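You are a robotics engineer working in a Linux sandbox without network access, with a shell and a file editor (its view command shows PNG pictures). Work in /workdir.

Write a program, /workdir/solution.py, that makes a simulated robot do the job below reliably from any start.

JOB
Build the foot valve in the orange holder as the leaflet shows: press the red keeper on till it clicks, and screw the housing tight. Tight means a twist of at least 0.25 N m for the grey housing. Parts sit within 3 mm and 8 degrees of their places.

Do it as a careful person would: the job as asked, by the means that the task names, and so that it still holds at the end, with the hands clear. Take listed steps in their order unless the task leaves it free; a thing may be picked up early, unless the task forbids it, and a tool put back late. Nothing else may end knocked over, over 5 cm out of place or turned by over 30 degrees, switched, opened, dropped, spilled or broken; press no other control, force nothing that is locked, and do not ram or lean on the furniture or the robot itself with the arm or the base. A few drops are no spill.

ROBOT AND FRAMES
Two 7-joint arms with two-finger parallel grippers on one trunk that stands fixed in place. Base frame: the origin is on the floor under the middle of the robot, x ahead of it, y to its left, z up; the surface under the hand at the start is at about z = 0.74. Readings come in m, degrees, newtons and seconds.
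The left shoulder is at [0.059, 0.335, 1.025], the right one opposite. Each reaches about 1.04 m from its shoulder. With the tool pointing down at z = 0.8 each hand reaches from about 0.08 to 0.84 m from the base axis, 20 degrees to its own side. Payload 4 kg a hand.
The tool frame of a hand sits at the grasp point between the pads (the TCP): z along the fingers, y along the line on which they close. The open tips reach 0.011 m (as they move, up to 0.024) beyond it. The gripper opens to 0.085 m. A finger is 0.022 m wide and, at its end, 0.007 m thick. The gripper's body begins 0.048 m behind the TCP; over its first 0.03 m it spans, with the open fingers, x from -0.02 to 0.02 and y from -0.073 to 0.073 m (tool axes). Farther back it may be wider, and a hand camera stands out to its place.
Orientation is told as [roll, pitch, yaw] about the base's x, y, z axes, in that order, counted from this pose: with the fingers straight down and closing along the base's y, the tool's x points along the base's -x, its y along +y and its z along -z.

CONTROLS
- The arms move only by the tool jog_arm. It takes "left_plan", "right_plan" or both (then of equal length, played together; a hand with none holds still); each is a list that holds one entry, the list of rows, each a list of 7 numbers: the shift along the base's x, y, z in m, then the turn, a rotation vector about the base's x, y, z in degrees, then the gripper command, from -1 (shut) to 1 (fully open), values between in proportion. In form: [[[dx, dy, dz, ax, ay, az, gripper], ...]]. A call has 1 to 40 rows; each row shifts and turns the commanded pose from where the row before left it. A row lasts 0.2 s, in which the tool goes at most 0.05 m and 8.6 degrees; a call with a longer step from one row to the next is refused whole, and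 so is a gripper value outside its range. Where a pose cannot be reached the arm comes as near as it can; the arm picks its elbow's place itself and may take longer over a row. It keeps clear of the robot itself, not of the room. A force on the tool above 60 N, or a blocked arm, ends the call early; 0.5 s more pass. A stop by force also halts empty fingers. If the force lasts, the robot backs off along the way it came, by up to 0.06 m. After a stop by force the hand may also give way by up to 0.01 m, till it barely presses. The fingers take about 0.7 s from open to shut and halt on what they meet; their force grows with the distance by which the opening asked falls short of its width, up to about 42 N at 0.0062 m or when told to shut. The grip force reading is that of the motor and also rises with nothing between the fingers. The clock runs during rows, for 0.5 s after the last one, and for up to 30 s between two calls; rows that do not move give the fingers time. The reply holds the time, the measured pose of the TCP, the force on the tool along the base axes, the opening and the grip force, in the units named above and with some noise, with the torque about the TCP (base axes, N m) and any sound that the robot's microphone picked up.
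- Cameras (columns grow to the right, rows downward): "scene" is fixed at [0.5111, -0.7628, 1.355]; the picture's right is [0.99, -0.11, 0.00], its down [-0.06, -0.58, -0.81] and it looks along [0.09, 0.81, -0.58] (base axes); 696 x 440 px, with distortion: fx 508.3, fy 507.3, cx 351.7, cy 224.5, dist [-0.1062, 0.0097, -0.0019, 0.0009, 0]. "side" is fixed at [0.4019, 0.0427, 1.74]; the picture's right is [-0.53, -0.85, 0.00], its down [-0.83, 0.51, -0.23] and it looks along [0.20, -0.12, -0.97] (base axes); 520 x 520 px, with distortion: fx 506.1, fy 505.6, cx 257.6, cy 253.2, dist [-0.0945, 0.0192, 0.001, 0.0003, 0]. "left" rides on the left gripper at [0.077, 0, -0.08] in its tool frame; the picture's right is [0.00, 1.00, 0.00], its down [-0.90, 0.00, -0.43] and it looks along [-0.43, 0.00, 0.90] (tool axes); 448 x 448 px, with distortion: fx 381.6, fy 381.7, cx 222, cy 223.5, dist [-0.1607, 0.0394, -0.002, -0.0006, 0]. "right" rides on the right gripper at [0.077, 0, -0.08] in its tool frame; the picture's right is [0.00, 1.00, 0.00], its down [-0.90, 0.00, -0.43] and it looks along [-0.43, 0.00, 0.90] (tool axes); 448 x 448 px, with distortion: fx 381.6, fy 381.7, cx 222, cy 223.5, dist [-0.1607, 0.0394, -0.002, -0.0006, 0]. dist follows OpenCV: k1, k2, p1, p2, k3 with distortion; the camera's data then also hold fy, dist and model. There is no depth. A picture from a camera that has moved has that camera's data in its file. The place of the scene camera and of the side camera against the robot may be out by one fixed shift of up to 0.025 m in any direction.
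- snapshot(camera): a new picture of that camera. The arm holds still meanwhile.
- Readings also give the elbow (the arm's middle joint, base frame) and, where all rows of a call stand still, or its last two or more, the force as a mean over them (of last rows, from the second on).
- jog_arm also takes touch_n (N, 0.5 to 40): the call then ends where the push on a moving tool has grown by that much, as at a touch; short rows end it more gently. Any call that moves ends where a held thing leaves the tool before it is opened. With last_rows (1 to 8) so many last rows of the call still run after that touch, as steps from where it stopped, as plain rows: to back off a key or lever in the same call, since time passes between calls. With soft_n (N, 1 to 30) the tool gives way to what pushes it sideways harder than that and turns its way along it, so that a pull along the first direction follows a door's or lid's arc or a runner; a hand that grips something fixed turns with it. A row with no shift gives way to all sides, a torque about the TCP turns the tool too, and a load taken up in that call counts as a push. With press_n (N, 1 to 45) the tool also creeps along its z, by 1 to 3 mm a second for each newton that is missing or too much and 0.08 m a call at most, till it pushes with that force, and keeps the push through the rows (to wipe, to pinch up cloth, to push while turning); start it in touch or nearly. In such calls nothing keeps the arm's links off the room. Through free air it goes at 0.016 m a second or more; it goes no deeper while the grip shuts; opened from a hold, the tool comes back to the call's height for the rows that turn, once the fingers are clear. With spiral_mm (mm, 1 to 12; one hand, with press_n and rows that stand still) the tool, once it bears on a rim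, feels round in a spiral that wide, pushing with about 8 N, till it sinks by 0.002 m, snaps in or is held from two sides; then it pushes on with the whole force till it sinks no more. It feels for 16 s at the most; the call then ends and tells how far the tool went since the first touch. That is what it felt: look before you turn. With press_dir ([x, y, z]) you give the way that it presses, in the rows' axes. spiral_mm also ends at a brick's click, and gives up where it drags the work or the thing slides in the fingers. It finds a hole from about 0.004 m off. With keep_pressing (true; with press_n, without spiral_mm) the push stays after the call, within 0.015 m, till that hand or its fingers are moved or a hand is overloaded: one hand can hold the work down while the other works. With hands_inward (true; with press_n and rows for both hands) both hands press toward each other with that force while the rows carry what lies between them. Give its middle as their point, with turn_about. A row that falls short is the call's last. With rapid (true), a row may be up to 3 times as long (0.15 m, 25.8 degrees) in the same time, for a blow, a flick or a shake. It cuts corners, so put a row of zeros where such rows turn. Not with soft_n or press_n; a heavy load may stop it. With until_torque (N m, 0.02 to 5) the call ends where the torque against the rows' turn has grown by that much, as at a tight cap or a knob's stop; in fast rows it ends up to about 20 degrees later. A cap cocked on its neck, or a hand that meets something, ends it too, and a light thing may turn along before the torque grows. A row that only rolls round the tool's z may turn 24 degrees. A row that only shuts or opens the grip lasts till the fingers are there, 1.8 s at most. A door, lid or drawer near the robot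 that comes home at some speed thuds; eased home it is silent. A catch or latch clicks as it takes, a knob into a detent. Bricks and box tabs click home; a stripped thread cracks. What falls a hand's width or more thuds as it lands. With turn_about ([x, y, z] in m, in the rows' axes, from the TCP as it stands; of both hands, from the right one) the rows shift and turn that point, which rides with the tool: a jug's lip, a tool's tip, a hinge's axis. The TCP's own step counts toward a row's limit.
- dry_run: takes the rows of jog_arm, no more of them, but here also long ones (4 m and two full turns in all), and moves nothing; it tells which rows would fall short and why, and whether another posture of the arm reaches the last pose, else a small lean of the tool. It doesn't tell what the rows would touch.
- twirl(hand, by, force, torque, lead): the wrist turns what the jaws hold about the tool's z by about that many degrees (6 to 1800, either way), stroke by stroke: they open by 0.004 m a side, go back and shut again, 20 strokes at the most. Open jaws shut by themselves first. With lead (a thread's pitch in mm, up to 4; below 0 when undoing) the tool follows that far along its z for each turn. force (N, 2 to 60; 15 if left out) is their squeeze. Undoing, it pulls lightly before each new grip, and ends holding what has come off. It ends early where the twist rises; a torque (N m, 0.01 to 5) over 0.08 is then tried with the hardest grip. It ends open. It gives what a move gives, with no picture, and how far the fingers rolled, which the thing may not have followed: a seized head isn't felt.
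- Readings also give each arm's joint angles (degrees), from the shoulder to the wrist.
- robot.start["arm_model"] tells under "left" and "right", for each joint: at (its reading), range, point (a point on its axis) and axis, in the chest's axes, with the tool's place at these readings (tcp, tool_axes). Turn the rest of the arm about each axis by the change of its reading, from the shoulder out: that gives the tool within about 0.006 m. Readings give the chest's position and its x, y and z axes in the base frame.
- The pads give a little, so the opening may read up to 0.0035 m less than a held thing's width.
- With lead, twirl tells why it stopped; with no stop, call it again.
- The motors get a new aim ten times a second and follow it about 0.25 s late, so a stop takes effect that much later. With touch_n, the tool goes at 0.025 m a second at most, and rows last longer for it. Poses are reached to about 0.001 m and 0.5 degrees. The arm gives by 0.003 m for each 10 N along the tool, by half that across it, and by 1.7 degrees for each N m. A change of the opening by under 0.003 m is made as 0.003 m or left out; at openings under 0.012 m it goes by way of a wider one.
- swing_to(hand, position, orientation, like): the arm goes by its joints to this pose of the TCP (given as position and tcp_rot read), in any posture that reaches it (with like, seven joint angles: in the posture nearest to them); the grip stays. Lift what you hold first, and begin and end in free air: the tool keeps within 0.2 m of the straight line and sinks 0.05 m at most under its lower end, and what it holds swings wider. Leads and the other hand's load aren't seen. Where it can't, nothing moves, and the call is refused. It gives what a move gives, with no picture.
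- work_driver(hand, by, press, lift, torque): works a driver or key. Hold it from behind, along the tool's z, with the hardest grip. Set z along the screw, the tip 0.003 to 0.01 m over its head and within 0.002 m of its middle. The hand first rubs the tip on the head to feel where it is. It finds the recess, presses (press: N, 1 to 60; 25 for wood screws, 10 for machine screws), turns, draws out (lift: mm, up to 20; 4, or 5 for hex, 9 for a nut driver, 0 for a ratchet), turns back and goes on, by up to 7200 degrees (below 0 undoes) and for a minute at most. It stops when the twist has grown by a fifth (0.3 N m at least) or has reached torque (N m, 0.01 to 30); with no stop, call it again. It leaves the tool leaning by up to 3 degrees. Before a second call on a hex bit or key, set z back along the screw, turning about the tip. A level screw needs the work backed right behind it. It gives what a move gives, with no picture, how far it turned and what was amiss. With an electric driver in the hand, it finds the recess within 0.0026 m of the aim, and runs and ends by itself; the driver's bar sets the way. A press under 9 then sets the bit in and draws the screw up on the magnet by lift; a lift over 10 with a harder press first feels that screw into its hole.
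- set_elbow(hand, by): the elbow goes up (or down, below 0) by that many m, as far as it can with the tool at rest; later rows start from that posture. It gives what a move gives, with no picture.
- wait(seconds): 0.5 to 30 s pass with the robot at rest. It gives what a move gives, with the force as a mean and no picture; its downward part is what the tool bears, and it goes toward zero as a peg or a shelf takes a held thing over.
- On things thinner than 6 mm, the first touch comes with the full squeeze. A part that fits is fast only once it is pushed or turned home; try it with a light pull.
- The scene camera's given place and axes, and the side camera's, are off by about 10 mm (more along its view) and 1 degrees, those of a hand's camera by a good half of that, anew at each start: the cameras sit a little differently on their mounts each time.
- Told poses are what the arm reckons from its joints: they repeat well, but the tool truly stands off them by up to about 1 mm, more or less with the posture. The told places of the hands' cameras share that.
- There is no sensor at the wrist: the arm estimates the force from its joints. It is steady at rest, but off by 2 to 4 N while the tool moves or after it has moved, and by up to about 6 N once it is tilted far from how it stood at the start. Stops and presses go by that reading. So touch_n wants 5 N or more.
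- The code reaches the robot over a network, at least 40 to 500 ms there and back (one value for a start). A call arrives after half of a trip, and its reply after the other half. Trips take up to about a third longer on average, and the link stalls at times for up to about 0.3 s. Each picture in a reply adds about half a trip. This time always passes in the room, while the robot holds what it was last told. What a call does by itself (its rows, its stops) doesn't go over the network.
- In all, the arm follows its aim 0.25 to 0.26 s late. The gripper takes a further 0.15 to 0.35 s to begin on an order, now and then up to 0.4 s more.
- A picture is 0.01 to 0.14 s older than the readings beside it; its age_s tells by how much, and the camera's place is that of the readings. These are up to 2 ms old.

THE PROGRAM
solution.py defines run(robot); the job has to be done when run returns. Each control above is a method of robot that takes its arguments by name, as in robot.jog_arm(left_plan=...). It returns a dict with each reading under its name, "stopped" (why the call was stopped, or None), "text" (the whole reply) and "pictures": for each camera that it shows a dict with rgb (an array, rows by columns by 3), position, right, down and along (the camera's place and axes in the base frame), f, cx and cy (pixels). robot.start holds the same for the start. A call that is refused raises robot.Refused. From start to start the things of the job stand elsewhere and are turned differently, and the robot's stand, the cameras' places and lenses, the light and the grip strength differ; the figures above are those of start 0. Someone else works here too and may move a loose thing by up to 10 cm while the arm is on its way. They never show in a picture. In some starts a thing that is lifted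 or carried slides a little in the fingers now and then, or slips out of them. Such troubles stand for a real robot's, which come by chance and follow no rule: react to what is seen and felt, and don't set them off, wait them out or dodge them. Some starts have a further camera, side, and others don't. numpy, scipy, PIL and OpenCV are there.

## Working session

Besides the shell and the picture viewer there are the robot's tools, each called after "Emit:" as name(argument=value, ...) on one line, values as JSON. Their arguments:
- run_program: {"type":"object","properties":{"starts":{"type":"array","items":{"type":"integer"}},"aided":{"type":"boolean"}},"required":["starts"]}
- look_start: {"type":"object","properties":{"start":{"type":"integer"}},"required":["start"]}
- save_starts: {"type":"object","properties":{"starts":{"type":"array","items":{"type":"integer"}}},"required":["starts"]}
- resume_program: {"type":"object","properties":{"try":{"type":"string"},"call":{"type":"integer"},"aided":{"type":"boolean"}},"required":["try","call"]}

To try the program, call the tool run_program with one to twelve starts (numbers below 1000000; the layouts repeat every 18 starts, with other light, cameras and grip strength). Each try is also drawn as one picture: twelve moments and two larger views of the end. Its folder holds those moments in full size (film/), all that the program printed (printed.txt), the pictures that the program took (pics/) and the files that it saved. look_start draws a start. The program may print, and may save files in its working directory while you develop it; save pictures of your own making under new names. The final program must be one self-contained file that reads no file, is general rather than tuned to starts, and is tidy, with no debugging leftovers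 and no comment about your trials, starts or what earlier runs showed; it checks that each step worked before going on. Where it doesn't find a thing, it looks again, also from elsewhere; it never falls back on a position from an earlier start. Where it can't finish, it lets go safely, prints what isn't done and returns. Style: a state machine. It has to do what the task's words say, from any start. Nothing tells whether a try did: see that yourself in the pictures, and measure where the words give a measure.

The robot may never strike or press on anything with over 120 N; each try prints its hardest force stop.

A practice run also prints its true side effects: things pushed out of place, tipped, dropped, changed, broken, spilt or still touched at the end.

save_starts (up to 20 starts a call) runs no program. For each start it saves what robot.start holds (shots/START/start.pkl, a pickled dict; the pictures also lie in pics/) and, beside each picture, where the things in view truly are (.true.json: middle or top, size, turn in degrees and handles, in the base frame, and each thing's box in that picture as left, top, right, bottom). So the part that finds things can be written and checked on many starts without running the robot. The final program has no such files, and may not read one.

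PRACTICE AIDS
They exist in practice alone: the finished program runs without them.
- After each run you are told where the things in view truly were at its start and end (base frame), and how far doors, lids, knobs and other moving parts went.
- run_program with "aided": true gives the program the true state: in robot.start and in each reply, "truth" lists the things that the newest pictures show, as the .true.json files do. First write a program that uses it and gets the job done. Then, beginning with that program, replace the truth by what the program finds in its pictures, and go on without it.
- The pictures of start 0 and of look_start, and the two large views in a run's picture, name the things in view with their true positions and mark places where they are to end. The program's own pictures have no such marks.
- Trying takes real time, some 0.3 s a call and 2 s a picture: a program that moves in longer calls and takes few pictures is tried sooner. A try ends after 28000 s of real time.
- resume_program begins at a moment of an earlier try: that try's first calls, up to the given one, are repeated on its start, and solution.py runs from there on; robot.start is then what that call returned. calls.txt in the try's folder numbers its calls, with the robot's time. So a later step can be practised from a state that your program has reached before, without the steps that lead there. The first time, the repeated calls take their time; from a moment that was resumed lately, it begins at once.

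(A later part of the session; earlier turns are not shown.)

```bash
cd /workdir/dev && ls -la && cat mk.sh && wc -l p*.py hooks.py && cat p0*.py p1*.py
```

```text
total 260
drwxr-xr-x 3 agent agent  4096 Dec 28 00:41 .
drwxr-xr-x 7 agent agent  4096 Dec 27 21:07 ..
-rw-r--r-- 1 agent agent  1528 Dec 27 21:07 base.py
-rw-r--r-- 1 agent agent  7412 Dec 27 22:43 calib.pkl
-rw-r--r-- 1 agent agent  2206 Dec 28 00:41 chain.py
-rw-r--r-- 1 agent agent   672 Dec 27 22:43 data.py
-rw-r--r-- 1 agent agent  2251 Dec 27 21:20 e1.py
-rw-r--r-- 1 agent agent  1676 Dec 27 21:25 e2.py
-rw-r--r-- 1 agent agent   986 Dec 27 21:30 e3.py
-rw-r--r-- 1 agent agent   591 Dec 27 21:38 e4.py
-rw-r--r-- 1 agent agent  1799 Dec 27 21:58 e5.py
-rw-r--r-- 1 agent agent  1934 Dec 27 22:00 e6.py
-rw-r--r-- 1 agent agent  2572 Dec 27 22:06 e7.py
-rw-r--r-- 1 agent agent  2415 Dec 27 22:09 e8.py
-rw-r--r-- 1 agent agent   368 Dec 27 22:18 e9.py
-rw-r--r-- 1 agent agent  3838 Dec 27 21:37 exp_arm.py
-rw-r--r-- 1 agent agent  3002 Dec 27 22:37 g1.py
-rw-r--r-- 1 agent agent   928 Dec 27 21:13 geo0.py
-rw-r--r-- 1 agent agent  2541 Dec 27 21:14 geo1.py
-rw-r--r-- 1 agent agent  1072 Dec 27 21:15 geo2.py
-rw-r--r-- 1 agent agent  1241 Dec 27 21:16 geo3.py
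-rw-r--r-- 1 agent agent  1028 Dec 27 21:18 geo4.py
-rw-r--r-- 1 agent agent  2503 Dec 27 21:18 geo5.py
-rw-r--r-- 1 agent agent  1652 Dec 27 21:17 geofit.py
-rw-r--r-- 1 agent agent   382 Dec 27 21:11 holders.json
-rw-r--r-- 1 agent agent  1344 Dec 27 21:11 holders.py
-rw-r--r-- 1 agent agent  4459 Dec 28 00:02 hooks.py
-rw-r--r-- 1 agent agent 22171 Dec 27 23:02 known.pkl
-rw-r--r-- 1 agent agent  1855 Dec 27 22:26 layouts.py
-rw-r--r-- 1 agent agent  1404 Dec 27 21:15 lib.py
-rw-r--r-- 1 agent agent  1259 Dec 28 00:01 logs.py
-rwxr-xr-x 1 agent agent   189 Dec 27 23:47 mk.sh
-rw-r--r-- 1 agent agent   566 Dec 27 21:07 mont.py
drwxr-xr-x 2 agent agent  4096 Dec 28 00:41 old1
-rw-r--r-- 1 agent agent  2376 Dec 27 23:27 p0_head.py
-rw-r--r-- 1 agent agent  8289 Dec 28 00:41 p1_shapes.py
-rw-r--r-- 1 agent agent  4785 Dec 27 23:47 p2_vision.py
-rw-r--r-- 1 agent agent 17586 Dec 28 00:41 p3_fit.py
-rw-r--r-- 1 agent agent  9417 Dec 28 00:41 p4_hand.py
-rw-r--r-- 1 agent agent 15837 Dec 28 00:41 p5_plan.py
-rw-r--r-- 1 agent agent 19940 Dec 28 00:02 p6_job.py
-rw-r--r-- 1 agent agent   483 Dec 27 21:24 showlog.py
#!/bin/sh
cd /workdir; if [ "$1" = final ]; then cat dev/p[0-9]*.py > solution.py; else cat dev/p[0-9]*.py dev/hooks.py > solution.py; fi; python -c "import solution" && rm -rf __pycache__
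   88 p0_head.py
  163 p1_shapes.py
   99 p2_vision.py
  331 p3_fit.py
  185 p4_hand.py
  278 p5_plan.py
  422 p6_job.py
   87 hooks.py
 1653 total
"""Build the foot valve in the orange holder, in the order of the leaflet."""
import copy
import functools
import itertools
import math
from enum import Enum, auto
from typing import NamedTuple

import cv2
import numpy as np
from scipy.spatial.transform import Rotation

MM = 0.001
TABLE = 0.74
X, Y, UP = np.eye(3)
POINTING_DOWN = np.diag([-1.0, 1.0, -1.0])


# ---------------------------------------------------------------- geometry

def unit(v):
    return v / np.maximum(np.linalg.norm(v, axis=-1, keepdims=True), 1e-12)


def turn(axis, degrees=1.0):
    """The rotation matrix for the rotation vector axis * degrees."""
    return cv2.Rodrigues(np.asarray(axis, float) * math.radians(degrees))[0]


def rotvec(matrix):
    return Rotation.from_matrix(matrix).as_rotvec(degrees=True)


def cross(a, b):
    return np.array([a[1] * b[2] - a[2] * b[1], a[2] * b[0] - a[0] * b[2], a[0] * b[1] - a[1] * b[0]])


def angle(a, b):
    return math.degrees(math.atan2(math.hypot(*cross(a, b)), a @ b))


def heading(v):
    return math.degrees(math.atan2(v[1], v[0]))


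def wrap(degrees, period=360):
    return (degrees + period / 2) % period - period / 2


def align(a, b):
    """The smallest rotation that takes the direction a to the direction b."""
    axis = cross(a, b)
    return turn(unit(axis) if np.linalg.norm(axis) > 1e-9 else X, angle(a, b))


class Pose:
    """A place p and axes R. Poses compose with @ and map points when called."""

    def __init__(self, p, R=np.eye(3)):
        self.p, self.R = np.array(p, float), R

    def __call__(self, points):
        return points @ self.R.T + self.p

    def __matmul__(self, other):
        return Pose(self(other.p), self.R @ other.R)

    @property
    def axis(self):
        return self.R[:, 2]

    def inverse(self):
        return Pose(-self.R.T @ self.p, self.R.T)

    def moved(self, shift, spin=(0, 0, 0)):
        return Pose(self.p + shift, turn(spin) @ self.R)


def tool_pose(position, yaw=0.0, lean=0.0, bank=0.0):
    """A tool that leans its fingers away from its camera's side; without bank it closes level."""
    return Pose(position, turn(UP, yaw) @ turn(X, bank) @ turn(Y, -lean) @ POINTING_DOWN)


def fingertip(opening):
    """How far the tips reach beyond the TCP: the fingers swing on links as they close."""
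    return math.sqrt(0.0575 ** 2 - (opening / 2 - 0.0055) ** 2) - 0.033


# ---------------------------------------------------------------- the parts' shapes

class Shape:
    """A turned solid. Its section is a loop of (radius, height[, is hexagonal]) in mm."""

    def __init__(self, section):
        corners = np.array([(*corner, 0)[:3] for corner in section], float) * [MM, MM, 1]
        self.section = corners
        self.radius, self.height = corners[:, 0].max(), corners[:, 1].max()
        self.bulk = math.hypot(self.radius, self.height / 2)
        loop = np.vstack([
            np.linspace(a, b, math.ceil(np.hypot(*(b - a)[:2]) / (2.5 * MM)), endpoint=False)
            for a, b in zip(corners, np.roll(corners, -1, 0))])
        around = np.linspace(0, 2 * np.pi, 72 if self.radius > 10 * MM else 36, endpoint=False)
        radii = loop[:, :1] * (1 + loop[:, 2:] * self._hex_bulge(around))
        mesh = np.dstack([radii * np.cos(around), radii * np.sin(around), loop[:, 1:2] + 0 * radii])
        ahead, beside = np.roll(mesh, -1, 0), np.roll(mesh, -1, 1)
        across = np.roll(ahead, -1, 1)
        normals = np.cross(beside - ahead, across - mesh)
        area = np.linalg.norm(normals, axis=2) / 2
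        normals = unit(normals)
        chosen = np.searchsorted(np.cumsum(area), np.linspace(0.001, 0.999, 500) * area.sum())
        self.skin = ((mesh + ahead + beside + across) / 4).reshape(-1, 3)[chosen]
        self.skin_normals = normals.reshape(-1, 3)[chosen]
        ends = np.vstack([beside, ahead]).reshape(-1, 3)
        starts = np.vstack([mesh, mesh]).reshape(-1, 3)
        sides = np.stack([np.vstack([normals, normals]).reshape(-1, 3),
                          np.vstack([np.roll(normals, 1, 0), np.roll(normals, 1, 1)]).reshape(-1, 3)])
        length = np.linalg.norm(ends - starts, axis=1)
        real = (length > 1e-5) & (np.linalg.norm(sides, axis=2).min(0) > 0.5)
        self.middles, self.tangents = ((starts + ends) / 2)[real], unit(ends - starts)[real]
        self.lengths, self.sides = length[real], sides[:, real]
        self.outward = unit(self.sides.sum(0))
        self.creased = (self.sides[0] * self.sides[1]).sum(1) < 0.8

    @staticmethod
    def _hex_bulge(around):
        return 1 / np.cos(around % (np.pi / 3) - np.pi / 6) - 1

    def middle(self, pose):
        return pose(UP * self.height / 2)

    def lowest(self, pose):
        lean = math.hypot(*pose.axis[:2])
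        return pose.p[2] + (self.section[:, 1] * pose.axis[2] - self.section[:, 0] * lean).min()

    def resting(self, place, level, tilt=0.0, azimuth=0.0):
        """The pose with its middle over the place, tipped toward the azimuth, on a surface at the level."""
        pose = Pose(np.zeros(3), turn(UP, azimuth) @ turn(Y, tilt))
        return pose.moved([*(place - self.middle(pose))[:2], level - self.lowest(pose)])

    def nudged(self, pose, shift, spin=(0, 0, 0)):
        """The pose shifted, and turned about the shape's middle."""
        offset = self.middle(pose) - pose.p
        return pose.moved(shift + offset - turn(spin) @ offset, spin)

    def contains(self, points):
        radius, z = np.hypot(points[..., 0], points[..., 1]), points[..., 2]
        bulge = self._hex_bulge(np.arctan2(points[..., 1], points[..., 0]))
        inside = np.zeros(z.shape, bool)
        for (r0, z0, hex0), (r1, z1, hex1) in zip(self.section, np.roll(self.section, -1, 0)):
            if z0 != z1:
                wall = (r0 + (r1 - r0) * (z - z0) / (z1 - z0)) * (1 + hex0 * hex1 * bulge)
                inside ^= ((z0 > z) != (z1 > z)) & (radius < wall)
        return inside

    def blocks(self, points, directions):
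        """Whether the rays from the points pass through the solid."""
        nearest = ((UP * self.height / 2 - points) * directions).sum(1, keepdims=True)
        first, last = np.maximum(nearest - self.bulk, 0), np.maximum(nearest + self.bulk, 0)
        steps = first + (last - first) * np.linspace(0.01, 1, 30) ** 1.3
        return self.contains(points[:, None] + directions[:, None] * steps[..., None]).any(1)

    def edges(self, eye):
        """The edges seen from the eye, and which of them border on the background."""
        sight = unit(eye - self.middles)
        facing = (self.sides * sight).sum(2) > 0
        grazing = facing[0] != facing[1]
        index = np.flatnonzero(grazing | (self.creased & facing[0]))
        lifted = self.middles[index] + 0.3 * MM * self.outward[index]
        seen = ~self.blocks(lifted, sight[index])
        index, lifted = index[seen], lifted[seen]
        return index, grazing[index] & ~self.blocks(lifted, -sight[index])


def ring_section(radius, wall):
    around = np.radians(np.arange(-90, 270, 30))
    return [(radius + wall * math.cos(a), wall + wall * math.sin(a)) for a in around]


class Grip(NamedTuple):
    """A way to hold a part across its axis, in mm and degrees."""
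    width: float
    height: float                 # of the spot that is held, over the part's bottom
    depth: float = 7              # how far the fingertips should go past that spot
    lean: float = 180             # how far they may lean from the axis when the part is fitted; -1: not at all
    aside: float = 0              # how far the spot is off the axis
    light: bool = False           # the part gives way, and must be squeezed very little


class Fit(NamedTuple):
    """Where a part goes: on what, and the heights of its bottom over the holder's floor, in mm."""
    base: 'Part'
    entry: float                  # it meets the base
    engaged: float                # it may be let go
    home: float


class Part(NamedTuple):
    """A part: how it looks and rests, how to hold it and where it goes."""
    name: str
    colour: str
    shape: Shape
    rests: tuple = ((0, 0),)      # the tilts at which it lies still, each with how far from it it falls to it
    grips: tuple = ()
    fit: Fit = None
    keyed: bool = False

    @property
    def reversible(self):
        return self in (DISC, SPRING, O_RING)


HOLDER = Part(
    'holder', 'orange', Shape([(20.5, 0, 1), (33.7, 0), (33.7, 9.7), (21.3, 9.8, 1), (20.5, 9, 1)]), keyed=True)
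STRAINER = Part(
    'strainer', 'blue',
    Shape([(0, 0), (20, 0, 1), (20, 11, 1), (19.9, 11), (19.9, 41.5), (25.5, 41.5), (25.5, 45.5),
           (20.3, 45.5), (20.3, 57.5), (17.5, 57.5), (17.5, 51.5), (14, 51.5), (14, 11), (0, 11)]),
    ((0, 18), (82, 25), (180, 10)), (Grip(40.6, 55, 8, lean=30), Grip(51, 43.5, lean=0), Grip(39.8, 24, lean=-1)),
    Fit(HOLDER, 10, 3, 0), keyed=True)
SEAT = Part(
    'seat', 'white', Shape([(0, 0), (16.8, 0), (16.8, 11), (3, 11), (3, 46.7), (2, 47.7), (0, 47.7)]),
    ((0, 45), (90, 3), (111, 25)), (Grip(6, 35, 8), Grip(33.6, 5.5, lean=-1)), Fit(STRAINER, 58, 54.5, 52))
DISC = Part(
    'disc', 'black', Shape([(3.4, 0), (16, 0), (16, 4.3), (3.4, 4.3)]),
    ((0, 50),), (Grip(32, 3.3, 5.3, lean=20),), Fit(SEAT, 100, 80, 64))
FLANGE = Part(
    'flange', 'brass', Shape([(3.5, 0), (13.9, 0), (13.9, 3), (6.9, 3), (6.9, 10), (3.5, 10)]),
    ((0, 63), (135, 35), (180, 10)), (Grip(13.8, 8.8, 5, lean=20), Grip(27.8, 1.5, 5, lean=45)),
    Fit(SEAT, 100, 85, 69))
SPRING = Part(
    'spring', 'steel', Shape([(4.9, 0), (6, 0), (6, 14.5), (4.9, 14.5)]),
    ((0, 15), (90, 30)), (Grip(12, 8, 5),), Fit(SEAT, 100, 90, 79))
KEEPER = Part(
    'keeper', 'red', Shape([(3.2, 0), (8.9, 0), (8.9, 9.5), (0, 9.5), (0, 7), (3.2, 7)]),
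    ((0, 40), (90, 12), (180, 30)), (Grip(17.8, 5.5, 6.5),), Fit(SEAT, 100, 98, 96))
O_RING = Part(
    'o-ring', 'black', Shape(ring_section(22.9, 1.9)),
    ((0, 10),), (Grip(49.6, 1.9, 10.9, lean=15, light=True), Grip(6.6, 1.9, 4, lean=-1, aside=21.5)),
    Fit(STRAINER, 58, 62, 46))
HOUSING = Part(
    'housing', 'grey',
    Shape([(21.7, 0), (26.1, 0), (26.1, 48.5), (19, 60.5), (19, 84.7), (16, 84.7), (16, 60), (21.7, 48)]),
    ((0, 8), (90, 15), (180, 5)), (Grip(38, 73, 10, lean=0), Grip(52.2, 34, lean=-1)), Fit(STRAINER, 58, 60, 49))
PARTS = (STRAINER, SEAT, DISC, FLANGE, SPRING, KEEPER, O_RING, HOUSING)

PLATE, PLATE_TOP, SCREWS = np.array([0.09, 0.11]), TABLE + 10 * MM, np.array([0.035, 0.045])
STRIPS = {(DISC, O_RING): np.array([0.15, 0.06]), (FLANGE, KEEPER): np.array([0.165, 0.06])}
STRIP_TOP, BOBBIN_TOP = TABLE + 8 * MM, TABLE + 19 * MM
LEAFLET_LEAN, LEAFLET_WIDTH = math.radians(35), 0.42
```

```bash
cd /workdir/dev && cat p2*.py
```

```text
# ---------------------------------------------------------------- pictures

CAMERA_MOUNT = Pose([0.077, 0, -0.08], np.array([[0, -0.9028, -0.43], [1, 0, 0], [0, -0.43, 0.9028]]))


def ramp(x, low, high):
    return np.clip((x - low) / (high - low), 0, 1)


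def sample(image, uv):
    """Bilinear reading of an image at an array (n, m, 2) of pixel places."""
    uv = uv.astype(np.float32)
    return cv2.remap(image, uv[..., 0], uv[..., 1], cv2.INTER_LINEAR, borderMode=cv2.BORDER_REPLICATE)


class View:
    """A hand camera's picture, with its colours told relative to the table's."""

    def __init__(self, picture, tool, opening, mount=CAMERA_MOUNT):
        self.tool, self.opening, self.mount = tool, opening, mount
        self.focal = np.array([picture['f'], picture.get('fy', picture['f'])])
        self.centre = np.array([picture['cx'], picture['cy']])
        self.dist = np.array(picture.get('dist', np.zeros(5)), float)
        self.rgb = np.asarray(picture['rgb'])[..., :3]
        self.size = np.array(self.rgb.shape[1::-1])
        rgb = cv2.GaussianBlur(self.rgb.astype(np.float32), (0, 0), 0.7)
        red, green, blue = np.moveaxis(rgb, 2, 0)
        wood = (red > 1.15 * blue) & (red < 1.4 * green) & (green > 45) & (green > 1.08 * blue)
        table = np.median(rgb[wood] if wood.any() else rgb.reshape(-1, 3), axis=0) + 1
        relative = rgb / table
        red, green, blue = np.moveaxis(np.log(relative + 0.06), 2, 0)
        self.light, self.cool, self.ruddy = relative.mean(2), blue - (red + green) / 2, red - green
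        opponent = np.array([[1 / 3, -0.75, 1.5], [1 / 3, -0.75, -1.5], [1 / 3, 1.5, 0]])
        self.tones = (relative @ opponent).astype(np.float32)
        self.gain = 1 / (cv2.GaussianBlur(self.light, (0, 0), 12)[..., None] + 0.25)
        self.cache = {}

    @property
    def camera(self):
        return self.tool @ self.mount

    def placed(self, tool, opening, mount):
        other = copy.copy(self)
        other.tool, other.opening, other.mount = tool, opening, mount
        return other

    def remounted(self, mount):
        return self.placed(self.tool, self.opening, mount)

    def mask(self, colour):
        if colour not in self.cache:
            self.cache[colour] = COLOURS[colour](self).astype(np.float32)
        return self.cache[colour]

    def slopes(self, colour, blur):
        """The change per pixel of the three tones and of the colour's mask, rightward and downward."""
        if (colour, blur) not in self.cache:
            image = cv2.GaussianBlur(np.dstack([self.tones, self.mask(colour)]), (0, 0), blur - 0.4)
            scale = blur * np.dstack([self.gain] * 3 + [np.ones_like(self.gain)])
            self.cache[colour, blur] = [scale * slope for slope in np.gradient(image, axis=(1, 0))]
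        return self.cache[colour, blur]

    def project(self, points):
        local = self.camera.inverse()(points)
        flat = np.clip(local[..., :2] / np.maximum(local[..., 2:], 1e-3), -1.3, 1.3)
        k1, k2, p1, p2, k3 = self.dist
        x, y, r2 = flat[..., 0], flat[..., 1], (flat ** 2).sum(-1)
        radial = 1 + r2 * (k1 + r2 * (k2 + r2 * k3))
        bent = np.stack([x * radial + 2 * p1 * x * y + p2 * (r2 + 2 * x * x),
                         y * radial + p1 * (r2 + 2 * y * y) + 2 * p2 * x * y], -1)
        return bent * self.focal + self.centre

    def ray(self, uv):
        flat = (np.reshape(uv, (-1, 1, 2)) - self.centre) / self.focal
        flat = cv2.undistortPoints(flat, np.eye(3), self.dist).reshape(-1, 2)
        return np.c_[flat, np.ones(len(flat))] @ self.camera.R.T

    def at_height(self, uv, z):
        """Where the rays through the pixels meet the level z."""
        rays = self.ray(uv)
        return self.camera.p + rays * ((z - self.camera.p[2]) / np.minimum(rays[:, 2], -0.05))[:, None]

    def shows(self, points, margin=3):
        """Which points lie in the picture, and not behind the fingers."""
        uv = self.project(points)
        seen = ((uv > margin) & (uv < self.size - margin)).all(-1)
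        eye, half, tip = self.mount.p, self.opening / 2, fingertip(self.opening)
        rays = self.tool.inverse()(points) - eye
        rays = np.where(np.abs(rays) < 1e-9, 1e-9, rays)
        boxes = [([-0.0118, half - 0.0008, tip - 0.04], [0.0118, half + 0.008, tip + 0.0008]),
                 ([-0.0100, half + 0.0050, tip - 0.04], [0.0100, half + 0.016, tip - 0.002]),
                 ([-0.0200, half - 0.0020, -0.05], [0.0200, half + 0.05, tip - 0.032])]
        for box, side in itertools.product(boxes, (1, -1)):
            cuts = (np.array(box)[:, None] * [1, side, 1] - eye) / rays
            enter, leave = cuts.min(0).max(-1), cuts.max(0).min(-1)
            seen &= ~((enter < leave) & (enter < 1))
        return seen
```

```bash
cd /workdir/dev && cat p3*.py
```

```text
# ---------------------------------------------------------------- fitting shapes to pictures

COLOURS = {
    'orange': lambda v: ramp(v.ruddy, 0.3, 0.6),
    'red': lambda v: ramp(v.ruddy, 0.4, 0.8),
    'blue': lambda v: ramp(v.cool, 0.45, 0.85),
    'grey': lambda v: np.maximum(ramp(v.cool, 0.15, 0.4) * ramp(v.cool, 1.0, 0.8), v.mask('black')),
    'white': lambda v: ramp(v.cool, 0.08, 0.28) * ramp(v.cool, 0.8, 0.6) * ramp(v.light, 0.3, 0.55),
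    'steel': lambda v: ramp(v.cool, 0.06, 0.26) * ramp(v.cool, 0.8, 0.6),
    'black': lambda v: ramp(v.light, 0.55, 0.35) * ramp(v.cool - v.light, -0.58, -0.32) * ramp(v.cool, 0.8, 0.6),
    'brass': lambda v: (ramp(1.3 * np.maximum(v.light - 1.15, 0) - v.cool - v.ruddy, 0.14, 0.3)
                        * ramp(v.ruddy, 0.5, 0.3)),
}


def hidden(points, eye, cover):
    """Which points the parts, given as (part, pose), hide from the eye."""
    blocked = np.zeros(len(points), bool)
    for part, pose in cover:
        local = pose.inverse()
        blocked |= part.shape.blocks(local(points), unit(local(eye) - local(points)))
    return blocked


class Trace:
    """The edges that a view should show of a part, and how well the picture bears them out."""

    def __init__(self, view, part, pose, cover=()):
        self.view, self.colour, self.pose, self.shape = view, part.colour, pose, part.shape
        shape, eye = part.shape, view.camera.p
        sight = unit(shape.middle(pose) - eye)
        self.cover = [(other, at) for other, at in cover
                      if np.linalg.norm(cross(other.shape.middle(at) - eye, sight)) < other.shape.bulk + shape.bulk]
        index, border = shape.edges(pose.inverse()(eye))
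        seen = self.visible(pose(shape.middles[index]))
        self.seen = seen.mean() if len(seen) else 0.0
        index, self.border = index[seen], border[seen]
        self.points = shape.middles[index]
        self.uv = view.project(pose(self.points))
        along = view.project(pose(self.points + 0.1 * MM * shape.tangents[index])) - self.uv
        outward = view.project(pose(self.points + 0.1 * MM * shape.outward[index])) - self.uv
        self.normals = unit(along)[:, ::-1] * [1, -1]
        self.normals *= np.where((self.normals * outward).sum(1, keepdims=True) < 0, -1, 1)
        self.weights = np.linalg.norm(along, axis=1) * shape.lengths[index] / (0.1 * MM)

    def visible(self, points):
        return self.view.shows(points) & ~hidden(points, self.view.camera.p, self.cover)

    def evidence(self, shifts, blur):
        """For each edge piece and each of its shifts: the contrast, and the likeness to that edge."""
        du, dv = (sample(slope, self.uv[:, None] + shifts) for slope in self.view.slopes(self.colour, blur))
        nu, nv = self.normals.T[:, :, None, None]
        across, along = du * nu + dv * nv, dv * nu - du * nv
        contrast = np.linalg.norm(across[..., :3], axis=2) - 0.5 * np.linalg.norm(along[..., :3], axis=2)
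        contrast = np.maximum(contrast, 0)
        step = np.maximum(-across[..., 3] - 0.5 * np.abs(along[..., 3]), 0)
        return contrast, 0.6 * (contrast / (contrast + 0.04) + self.border[:, None] * step / (step + 0.1))

    def skin(self):
        """Where the shape's visible surface lies in the picture, and each spot's share of it."""
        points = self.pose(self.shape.skin)
        sight = unit(self.view.camera.p - points)
        share = ((self.shape.skin_normals @ self.pose.R.T) * sight).sum(1)
        seen = np.flatnonzero(share > 0.2)
        lifted = self.shape.skin[seen] + 0.3 * MM * self.shape.skin_normals[seen]
        seen = seen[~self.shape.blocks(lifted, sight[seen] @ self.pose.R) & self.visible(points[seen])]
        return self.view.project(points[seen]), share[seen]

    def scores(self, shifts, blur):
        """For each shift of the whole shape: its edges found, and its colour in it but not round it."""
        uv, share = self.skin()
        if self.border.sum() < 5 or len(uv) < 3:
            return np.zeros(len(shifts))
        mask = self.view.mask(self.colour)
        evidence = self.evidence(shifts, blur)[1]
        outline = np.average(evidence[self.border], axis=0, weights=self.weights[self.border])
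        inner = self.weights * ~self.border
        details = inner @ (evidence - 0.15) / max(self.weights[self.border].sum(), inner.sum() / 1.5)
        fill = np.average(sample(mask, uv[:, None] + shifts), axis=0, weights=share)
        around = (self.uv + (2.5 + blur) * self.normals)[self.border]
        spill = np.average(sample(mask, around[:, None] + shifts), axis=0, weights=self.weights[self.border])
        return outline + details + 0.5 * (fill - spill)

    def score(self):
        return self.scores(np.zeros((1, 2)), 1.0)[0]

    def search(self, reach, normal):
        """The best score within reach (m), and the pose slid there in the plane with that normal."""
        view, middle = self.view, self.shape.middle(self.pose)
        pixels = reach * view.focal[0] / np.linalg.norm(middle - view.camera.p)
        line = np.linspace(-pixels, pixels, 2 * min(10, math.ceil(pixels / 1.5)) + 1)
        shifts = np.array([shift for shift in itertools.product(line, line) if np.hypot(*shift) <= pixels])
        scores = self.scores(shifts, 1.0 if line[1] - line[0] < 2 else 2.0)
        ray = view.ray(view.project(middle) + shifts[scores.argmax()])[0]
        found = view.camera.p + ray * ((middle - view.camera.p) @ normal) / (ray @ normal)
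        return scores.max(), self.pose.moved(found - middle)

    def match(self, window):
        """Seek each edge piece along its normal: where it is found, and with what weight."""
        offsets = np.linspace(-window, window, 41)
        contrast, evidence = self.evidence(offsets[:, None] * self.normals[:, None], 1.0)
        best = (evidence * (1 - 0.3 * (offsets / window) ** 2)).argmax(1)
        rows = np.arange(len(best))
        for _ in range(round(30 / window)):
            nearby = np.clip(best[:, None] + [0, -1, 1], 0, len(offsets) - 1)
            best = nearby[rows, contrast[rows[:, None], nearby].argmax(1)]
        peaked = (best > 0) & (best < len(offsets) - 1)
        return self.uv + offsets[best, None] * self.normals, peaked * evidence[rows, best] ** 2 * self.weights


def adjust(spreads, scene, windows=(4, 2.5, 1.5), traces=None):
    """Find the unknowns for which the scene's parts lie best on the pictures' edges.

    scene(unknowns) lists (view, part, pose, cover); each unknown is expected within its spread of
    zero. Traces that are known to lie on their edges may be given to start from.
    """
    spreads = np.array(spreads, float)
    x = np.zeros(len(spreads))
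    for window in windows:
        traces = traces or [Trace(*item) for item in scene(x * spreads)]
        used = [k for k, trace in enumerate(traces) if len(trace.uv)]
        if not used:
            break
        found, weights = zip(*(traces[k].match(window) for k in used))
        weights = np.concatenate(weights) * 0.3

        def misses(at):
            items = scene(at * spreads)
            return np.concatenate([
                ((items[k][0].project(items[k][2](traces[k].points)) - uv) * traces[k].normals).sum(1)
                for k, uv in zip(used, found)])

        miss = misses(x)
        slopes = np.stack([(misses(x + 1e-3 * e) - miss) / 1e-3 for e in np.eye(len(x))], 1)
        step, trust = np.zeros(len(x)), weights
        for _ in range(8):
            step = -np.linalg.solve(slopes.T @ (trust[:, None] * slopes) + np.eye(len(x)),
                                    slopes.T @ (trust * miss) + x)
            trust = weights / (1 + ((miss + slopes @ step) / (0.4 * window)) ** 2)
        x, traces = x + step, None
    return x * spreads


def refine(part, pose, views, cover=(), place=3, height=0.01, tilt=0.01):
    """Fit a pose to the views; its place, height and tilt may be off by about so many mm and degrees."""
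    spin = 6 if part.keyed or abs(pose.axis[2]) < 0.95 else 0.01

    def moved(x):
        return part.shape.nudged(pose, x[:3] * MM, x[3:])

    spreads = [place, place, height, tilt, tilt, spin]
    return moved(adjust(spreads, lambda x: [(view, part, moved(x), cover) for view in views]))


def centred(part, pose, views):
    """A lying coil, top toward the robot, moved across to the middle of its colour: its sides are ragged."""
    pose = part.shape.nudged(pose, 0, 180 * UP * (pose.axis[0] > 0))
    across = unit(cross(UP, pose.axis))
    offsets = np.linspace(-1.8, 1.8, 37) * part.shape.radius
    points = pose(np.linspace(0.15, 0.85, 9)[:, None] * UP * part.shape.height)[:, None] + offsets[:, None] * across
    profile = sum(sample(view.mask(part.colour), view.project(points)).mean(0) for view in views)
    return pose.moved(across * np.average(offsets, weights=profile ** 2 + 1e-6))


def rating(part, pose, views, cover=(), slack=0.0):
    """How well the views that take in the part's place show it there, give or take the slack."""
    traces = [Trace(view, part, pose, cover) for view in views]
    traces = [trace for trace in traces if trace.seen > 0.3]
    total = sum(trace.seen * (trace.search(slack, UP)[0] if slack else trace.score()) for trace in traces)
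    return 1.15 * total / (sum(trace.seen for trace in traces) + 0.3)


def patches(view, part):
    """Spots of the part's colour and size, the plainest first: their middles and long axes in the picture."""
    shape, mask = part.shape, view.mask(part.colour)
    scale = view.focal[0] / np.linalg.norm(view.at_height(view.centre, STRIP_TOP)[0] - view.camera.p)
    inner, outer = 0.018 * scale if part is O_RING else 0, shape.radius * scale
    reach = math.ceil(max(1.5 * outer, 0.6 * shape.height * scale) + 3)
    offsets = np.mgrid[-reach:reach + 1, -reach:reach + 1][::-1]
    radius = np.hypot(*offsets)
    on = (radius >= inner) & (radius <= outer)
    off = (radius <= reach) & ((radius > outer + 2) | (radius < inner - 2))
    response = cv2.filter2D(mask, -1, on / on.sum() - off / off.sum(), borderType=cv2.BORDER_REPLICATE)
    rows, columns = np.nonzero((response > 0.1) & (response >= cv2.dilate(response, np.ones((reach, reach)))))
    for k in np.argsort(-response[rows, columns]):
        spot = np.array([columns[k], rows[k]], float)
        if not view.shows(view.at_height(spot, STRIP_TOP))[0]:
            continue
        points = offsets[:, radius <= reach].T
        for _ in range(3 if shape.height > 2 * shape.radius else 1):
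            weights = sample(mask, (spot + points)[None])[0] + 1e-4
            middle = np.average(points, axis=0, weights=weights)
            spot = spot + middle * (part is not O_RING)
        yield spot, np.linalg.eigh(np.cov(points.T, aweights=weights))[1][:, 1]


def sightings(view, part, levels, allowed, cover):
    """Poses, the best first, in which the part may rest by what one view shows."""
    def open_ground(spot):
        place = view.at_height(spot[0], STRIP_TOP)
        return allowed(place[0]) and not hidden(place, view.camera.p, cover)[0]

    shape, found = part.shape, []
    spots = itertools.islice(filter(open_ground, patches(view, part)), 4)
    for (spot, along), level, (tilt, _) in itertools.product(spots, levels, part.rests):
        height = shape.middle(shape.resting(UP, level, tilt))[2]
        place, ahead = view.at_height([spot, spot + along], height)
        if tilt % 180:
            azimuths = heading(ahead - place) + np.arange(0, 360, 180 if shape.height > 0.04 else 45)
        else:
            azimuths = (-20, 0, 20) if part.keyed else (0,)
        found += [Trace(view, part, shape.resting(place, level, tilt, azimuth), cover).search(
            3 * MM + 0.3 * shape.radius, UP) for azimuth in azimuths]
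    return [pose for score, pose in sorted(found, key=lambda item: -item[0]) if score > 0.3]


def crossing(views, points):
    """Where the lines of sight from two views through their points meet, and by how much they miss."""
    eyes = np.array([view.camera.p for view in views])
    rays = np.array(points) - eyes
    lengths = np.linalg.lstsq(rays.T * [1, -1], eyes[1] - eyes[0], rcond=None)[0]
    ends = eyes + lengths[:, None] * rays
    return ends.mean(0), np.linalg.norm(ends[1] - ends[0])


def perches(part, views, cover):
    """Poses, the best first, in which a pair of views may show the part, at any height and tilt."""
    shape, found, reach = part.shape, [], 3 * MM + 0.3 * part.shape.radius
    spots = [[view.at_height(spot, TABLE)[0] for spot, _ in itertools.islice(patches(view, part), 3)]
             for view in views]
    places = [crossing(views, pair) for pair in itertools.product(*spots)]
    places = [place for place, miss in places if miss < reach and -reach < place[2] - TABLE < 0.15]
    tilts = range(0, 91 if part.reversible else 181, 15)
    for place, tilt in itertools.product(places[:2], tilts):
        for azimuth in range(0, 360, 30) if tilt % 180 else (-20, 0, 20) if part.keyed else (0,):
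            pose = shape.resting(place, 0, tilt, azimuth)
            pose = pose.moved(place - shape.middle(pose))
            scores, slid = zip(*(Trace(view, part, pose, cover).search(reach, UP) for view in views))
            middle, miss = crossing(views, [shape.middle(at) for at in slid])
            found.append((sum(scores) - 100 * miss, pose.moved(middle - place)))
    return [pose for score, pose in sorted(found, key=lambda item: -item[0])]


def unconfined(part, pose, views, cover):
    """Fit a guess at a part that need not lie flat on anything to the views: its rating, and the pose."""
    for _ in range(3):
        pose = refine(part, pose, views, cover, height=4, tilt=10)
    return rating(part, pose, views, cover), pose


def confirm(part, pose, views, cover):
    """Fit a guess at a resting part to the views: its rating, and the pose."""
    views = [view for view in views if view.shows(part.shape.middle(pose)[None], -20)[0]]
    pose = refine(part, pose, views, cover)
    score = rating(part, pose, views, cover)
    return score, centred(part, pose, views) if views and part is SPRING and pose.axis[2] < 0.5 else pose


def in_hand(part, hold, grip, view, felt=False):
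    """Fit the pose, in tool axes, of a held part that may have slid or swung: its rating, and the pose.

    One picture hardly tells how far off a small part is. So a small shift is taken to be across the
    line of sight, a large one to be a slide downward, and either to be level if the height was felt.
    """
    pivot = Pose(hold(UP * grip.height * MM))
    down = unit(view.tool.R[2] * [-1, 0, -1])
    way = cross(Y, down) if felt else down

    def moved(x):
        return pivot.moved((x[0] * way + x[1] * Y) * MM, x[2:]) @ pivot.inverse() @ hold

    def merit(x):
        trace = Trace(view, part, view.tool @ moved(x))
        return trace.search(0.7 * MM, view.camera.axis)[0] - 0.01 * np.abs(x).sum() - 0.05 * x.any()

    start = max((np.array([slide, 0, 0, swing, 0]) for slide, swing
                 in itertools.product((0, -2, 2, -4, 4, 6, 9), (0, -10, 10, -20, 20))), key=merit)
    if not felt and not start[0]:
        way = cross(Y, unit(pivot.p - view.mount.p))
    spreads = [1.5, 0.4, 0.5, 4 if start.any() else 1.5, 2]
    hold = moved(start + adjust(spreads, lambda x: [(view, part, view.tool @ moved(start + x), ())]))
    return Trace(view, part, view.tool @ hold).score(), hold


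def calibrate(holder, views):
    """Fit the holder's pose and each hand's camera mount to that hand's views of the holder."""
    owners, traces = [], []
    for k, own in enumerate(views):
        for view in own:
            pose = holder
            for reach in (30 * MM, 6 * MM):
                pose = Trace(view, HOLDER, pose).search(reach, UP)[1]
            trace = Trace(view, HOLDER, refine(HOLDER, pose, [view], height=5))
            if trace.seen > 0.6 and trace.score() > 0.7:
                owners.append(k)
                traces.append(trace)

    def solution(x):
        mounts = [CAMERA_MOUNT.moved(row[:3] * MM, row[3:]) for row in x[3:].reshape(-1, 6)]
        return holder.moved([*x[:2] * MM, 0], UP * x[2]), mounts

    def scene(x):
        pose, mounts = solution(x)
        return [(trace.view.remounted(mounts[k]), HOLDER, pose, ()) for k, trace in zip(owners, traces)]

    spreads = [10, 10, 5] + [6, 6, 6, 0.6, 0.6, 0.6] * len(views)
    return solution(adjust(spreads, scene, (2.5, 3, 2, 1.5), traces))


def find_leaflet(views):
    """The middle of the line on which the leaflet stands, with x pointing to its back; or None."""
    rim = [np.zeros((0, 3))]
    for view in views:
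        paper = cv2.morphologyEx((view.mask('white') > 0.5).astype(np.uint8), cv2.MORPH_CLOSE, np.ones((5, 5)))
        for outline in cv2.findContours(paper, cv2.RETR_EXTERNAL, cv2.CHAIN_APPROX_NONE)[0]:
            if cv2.contourArea(outline) > 2500:
                uv = outline[:, 0]
                points = view.at_height(uv, TABLE)
                behind = sample(paper, view.project(points + 6 * MM * X)[None])[0] > 0
                rim.append(points[behind & view.shows(points, 8) & (points[:, 0] > 0.5)])
    rim, best = np.vstack(rim), (100, None)
    for yaw in range(-45, 46) if len(rim) else ():
        axes = turn(UP, yaw)
        depth, across = (rim @ axes[:, :2]).T
        for front in np.arange(depth.min(), depth.max(), 3 * MM):
            line = across[np.abs(depth - front) < 4 * MM]
            if len(line) > best[0]:
                best = len(line), Pose(axes @ [front, np.percentile(line, [1, 99]).mean(), TABLE], axes)
    return best[1]
```

```bash
cd /workdir/dev && cat p4*.py
```

```text
# ---------------------------------------------------------------- the arms

OPEN = 0.085
UPPER_ARM, FOREARM, WRIST = 0.42, 0.315, 0.3095
NEAREST, FARTHEST, ACROSS = 0.29, 0.724, 0.57      # how far the wrist may be from the shoulder
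EASY_POSTURE = [-10, 25, -40, 85, 15, 80, 0]
STILL = [0.0] * 6


class Setback(Exception):
    """A step has not worked out."""


class Slipped(Setback):
    """The held part has left the fingers."""


def hand_boxes(closed, opened):
    """The room that a hand takes as it goes between two openings: boxes in tool axes, for y >= 0."""
    inner, outer, tip = closed / 2, opened / 2, fingertip(closed)
    return np.array([
        ([-0.011, inner, -0.020], [0.011, outer + 0.008, tip]),
        ([-0.011, inner, -0.020], [0.011, outer + 0.014, tip - 0.004]),
        ([-0.020, inner, -0.050], [0.020, outer + 0.028, tip - 0.032]),
        ([-0.023, -1.000, -0.080], [0.023, 0.076, -0.046]),
        ([-0.050, -1.000, -0.360], [0.050, 0.055, -0.075]),
        ([-0.078, -1.000, -0.135], [0.000, 0.030, -0.088]),
        ([0.000, -1.000, -0.200], [0.108, 0.030, -0.066])])


def corners(boxes):
    """For each of a hand's boxes, its corners on both sides and those in the middle."""
    return np.array([list(itertools.product(xs, (-ys[1], 0, ys[1]), zs)) for xs, ys, zs in boxes.transpose(0, 2, 1)])


def gaps(boxes, points):
    """For each of a hand's boxes, the distance to the nearest of the points (in tool axes)."""
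    points = np.c_[points[:, 0], np.abs(points[:, 1]), points[:, 2]][:, None]
    outside = np.maximum(np.maximum(boxes[:, 0] - points, points - boxes[:, 1]), 0)
    return np.linalg.norm(outside, axis=2).min(0, initial=1.0)


class Hand:
    """One arm with its gripper and camera. It keeps track of the pose that it was last told."""

    def __init__(self, robot, name):
        self.robot, self.name, self.mount = robot, name, CAMERA_MOUNT
        chest = Pose(robot.start['chest position'], np.array(robot.start['chest axes']).T)
        self.shoulder = chest(np.array(robot.start['arm_model'][name]['point'][1]))
        self.side = np.sign(self.shoulder[1])
        self.home = tool_pose([0.36, self.side * 0.48, 1.0], 180)
        self.asked, self.heard = OPEN, ''
        self.read(robot.start, fresh=True)

    def read(self, reply, fresh=False):
        name = self.name
        axes = Rotation.from_euler('xyz', reply[name + '_tcp_rot'], degrees=True).as_matrix()
        self.tool = Pose(reply[name + '_position'], axes @ POINTING_DOWN)
        self.opening, self.squeeze = reply[name + '_grip_width'], reply[name + '_finger_force']
        self.force, self.roll = np.array(reply[name + '_ft_force']), reply[name + '_joint angles'][6]
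        self.heard += reply.get('heard') or ''
        if fresh:
            self.aim, self.readings = self.tool, 1
        if 'left the tool' in (reply.get('stopped') or ''):
            raise Slipped('it slipped from the fingers')
        return reply

    def look(self):
        picture = self.robot.snapshot(camera=self.name)['pictures'][self.name]
        return View(picture, self.tool, self.opening, self.mount)

    def angles(self, pose, roll=0.0):
        """A pose's yaw, lean and bank, the yaw counted the way round that the wrist can go."""
        about = heading(pose.p - self.shoulder) + 180 - self.side * roll
        yaw = about + wrap(heading(pose.R[:, 1]) - 90 - about)
        return np.array([yaw, heading(-pose.R[2, ::-2]), 90 - angle(pose.R[:, 1], UP)])

    def strain(self, pose):
        """How near the pose takes the arm, elbow up, to its limits; from 1 on it is out of reach."""
        span = pose.p - WRIST * pose.axis - self.shoulder
        length = np.linalg.norm(span)
        if not NEAREST < length < FARTHEST or self.side * span[1] < -ACROSS:
            return math.inf
        slant = math.acos((length ** 2 + FOREARM ** 2 - UPPER_ARM ** 2) / (2 * length * FOREARM))
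        elbow_hinge = cross(UP, span) / math.hypot(*span[:2])
        forearm = (math.cos(slant) * span + math.sin(slant) * cross(elbow_hinge, span)) / length
        wrist_hinge = cross(forearm, pose.axis)
        return max((length - 0.5) / (FARTHEST - 0.5), (0.5 - length) / (0.5 - NEAREST),
                   angle(wrist_hinge, elbow_hinge) / 105, abs(angle(forearm, pose.axis) - 68) / 46,
                   angle(wrist_hinge, -pose.R[:, 1]) / 182)

    def effort(self, pose):
        """A cost for working at a pose and just over it; infinite where that is out of reach."""
        strain = max(self.strain(pose), self.strain(pose.moved(0.06 * UP)))
        return math.inf if strain > 0.985 else 4 * max(strain - 0.85, 0) + angle(pose.axis, -UP) / 25

    def turning(self, pose):
        """A cost for the turn from where the hand is to the pose."""
        return np.abs(self.angles(pose) - self.angles(self.aim, self.roll)).max() / 500

    def within_reach(self, pose):
        """The pose, shifted level toward the shoulder or away from it as far as the arm needs."""
        span = pose.p - WRIST * pose.axis - self.shoulder
        least, most = (math.sqrt(max(length ** 2 - span[2] ** 2, 0)) for length in (NEAREST, FARTHEST))
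        flat = span * [1, 1, 0]
        return pose.moved(unit(flat) * np.clip(np.linalg.norm(flat), max(least, 0.15), most) - flat)

    def route(self, goal, aloft, step):
        """Poses that lead to the goal: up, across through the free air that aloft(pose) gives, and down.

        The tool straightens up while it turns far, or the wrist would flip over.
        """
        start, first, last = self.aim.p, self.angles(self.aim, self.roll), self.angles(goal)
        count = math.ceil(max(np.abs(last - first).max() / 7, np.linalg.norm(goal.p - start) / step / 0.9, 1))
        poses = []
        for share in np.linspace(0, 1, count + 1):
            place, turned = start + share * (goal.p - start), first + share * (last - first)
            place[2] = min(place[2], max(start[2], goal.p[2] - 2 * (1 - share) * count * step))
            turned[1] *= 1 - min(1, min(share, 1 - share) * abs(last[0] - first[0]) / 50)
            poses.append(aloft(tool_pose(place, *turned)))
        heights = [max(pose.p[2] for pose in poses[max(k - 1, 0):k + 2]) for k in range(count + 1)]
        return [self.within_reach(Pose([*pose.p[:2], z], pose.R)) for pose, z in zip(poses, heights)] + [goal]

    def rows(self, poses, step, turning=8):
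        rows = []
        for a, b in zip([self.aim] + poses, poses):
            shift, spin = b.p - a.p, rotvec(b.R @ a.R.T)
            count = math.ceil(max(np.linalg.norm(shift) / step, np.linalg.norm(spin) / turning) - 1e-6)
            rows += [[*(shift / max(count, 1)), *(spin / max(count, 1))]] * count
        return rows

    def plan(self, rows):
        grip = float(np.clip(2 * self.asked / OPEN - 1, -1, 1))
        return {self.name + '_plan': [[[*map(float, row), grip] for row in rows]]}

    def hindrance(self, poses):
        """What the robot says against going through the poses, or '' where it can do so."""
        text = self.robot.dry_run(**self.plan(self.rows(poses[:-2:4] + poses[-2:], 1, 180) or [STILL]))['text']
        return text if 'fall short' in text else ''

    def jog(self, rows, **options):
        """Play the rows; the reply tells whether they were stopped."""
        for first in range(0, len(rows), 40):
            batch = rows[first:first + 40]
            reply = self.robot.jog_arm(**self.plan(batch), **options)
            self.read(reply, fresh=bool(reply['stopped']) or 'press_n' in options)
            if reply['stopped'] or 'press_n' in options:
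                break
            for row in batch:
                self.aim = self.aim.moved(row[:3], row[3:])
        return reply

    def follow(self, poses, step=0.035):
        """Go through the poses; each reading at their end makes the commanded pose better known."""
        stopped = self.jog(self.rows(poses, step) + [STILL])['stopped']
        miss, twist = self.tool.p - self.aim.p, rotvec(self.tool.R @ self.aim.R.T)
        if stopped or np.linalg.norm(miss) > 4 * MM or np.linalg.norm(twist) > 3:
            self.aim, self.readings = self.tool, 1
            raise Setback(f'the {self.name} arm was held up')
        self.readings += 1
        share = max(0.15, 1 / self.readings)
        self.aim = self.aim.moved(share * miss, share * twist)

    def rise(self, height, step=0.02):
        self.follow([self.within_reach(self.aim.moved(UP * height))], step)

    def sink(self, depth, step=3 * MM):
        """Go straight down by that much, slowly. True where a touch has ended the move."""
        return bool(self.jog(self.rows([self.aim.moved(-UP * depth)], step) + [STILL], touch_n=7)['stopped'])

    def back_off(self):
        """Rise out of a press, in which the arm has given way, and take the pose anew."""
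        self.read(self.jog([[0, 0, 5 * MM, 0, 0, 0]] * 6 + [STILL]), fresh=True)

    def swing(self, goal):
        """Go by the joints, through free air, to an easy posture at the goal."""
        orientation = Rotation.from_matrix(goal.R @ POINTING_DOWN).as_euler('xyz', degrees=True)
        self.read(self.robot.swing_to(hand=self.name, position=goal.p.tolist(),
                                      orientation=orientation.tolist(), like=EASY_POSTURE), fresh=True)

    def grip(self, opening):
        self.asked = min(opening, OPEN)
        self.jog([STILL] * 4)
```

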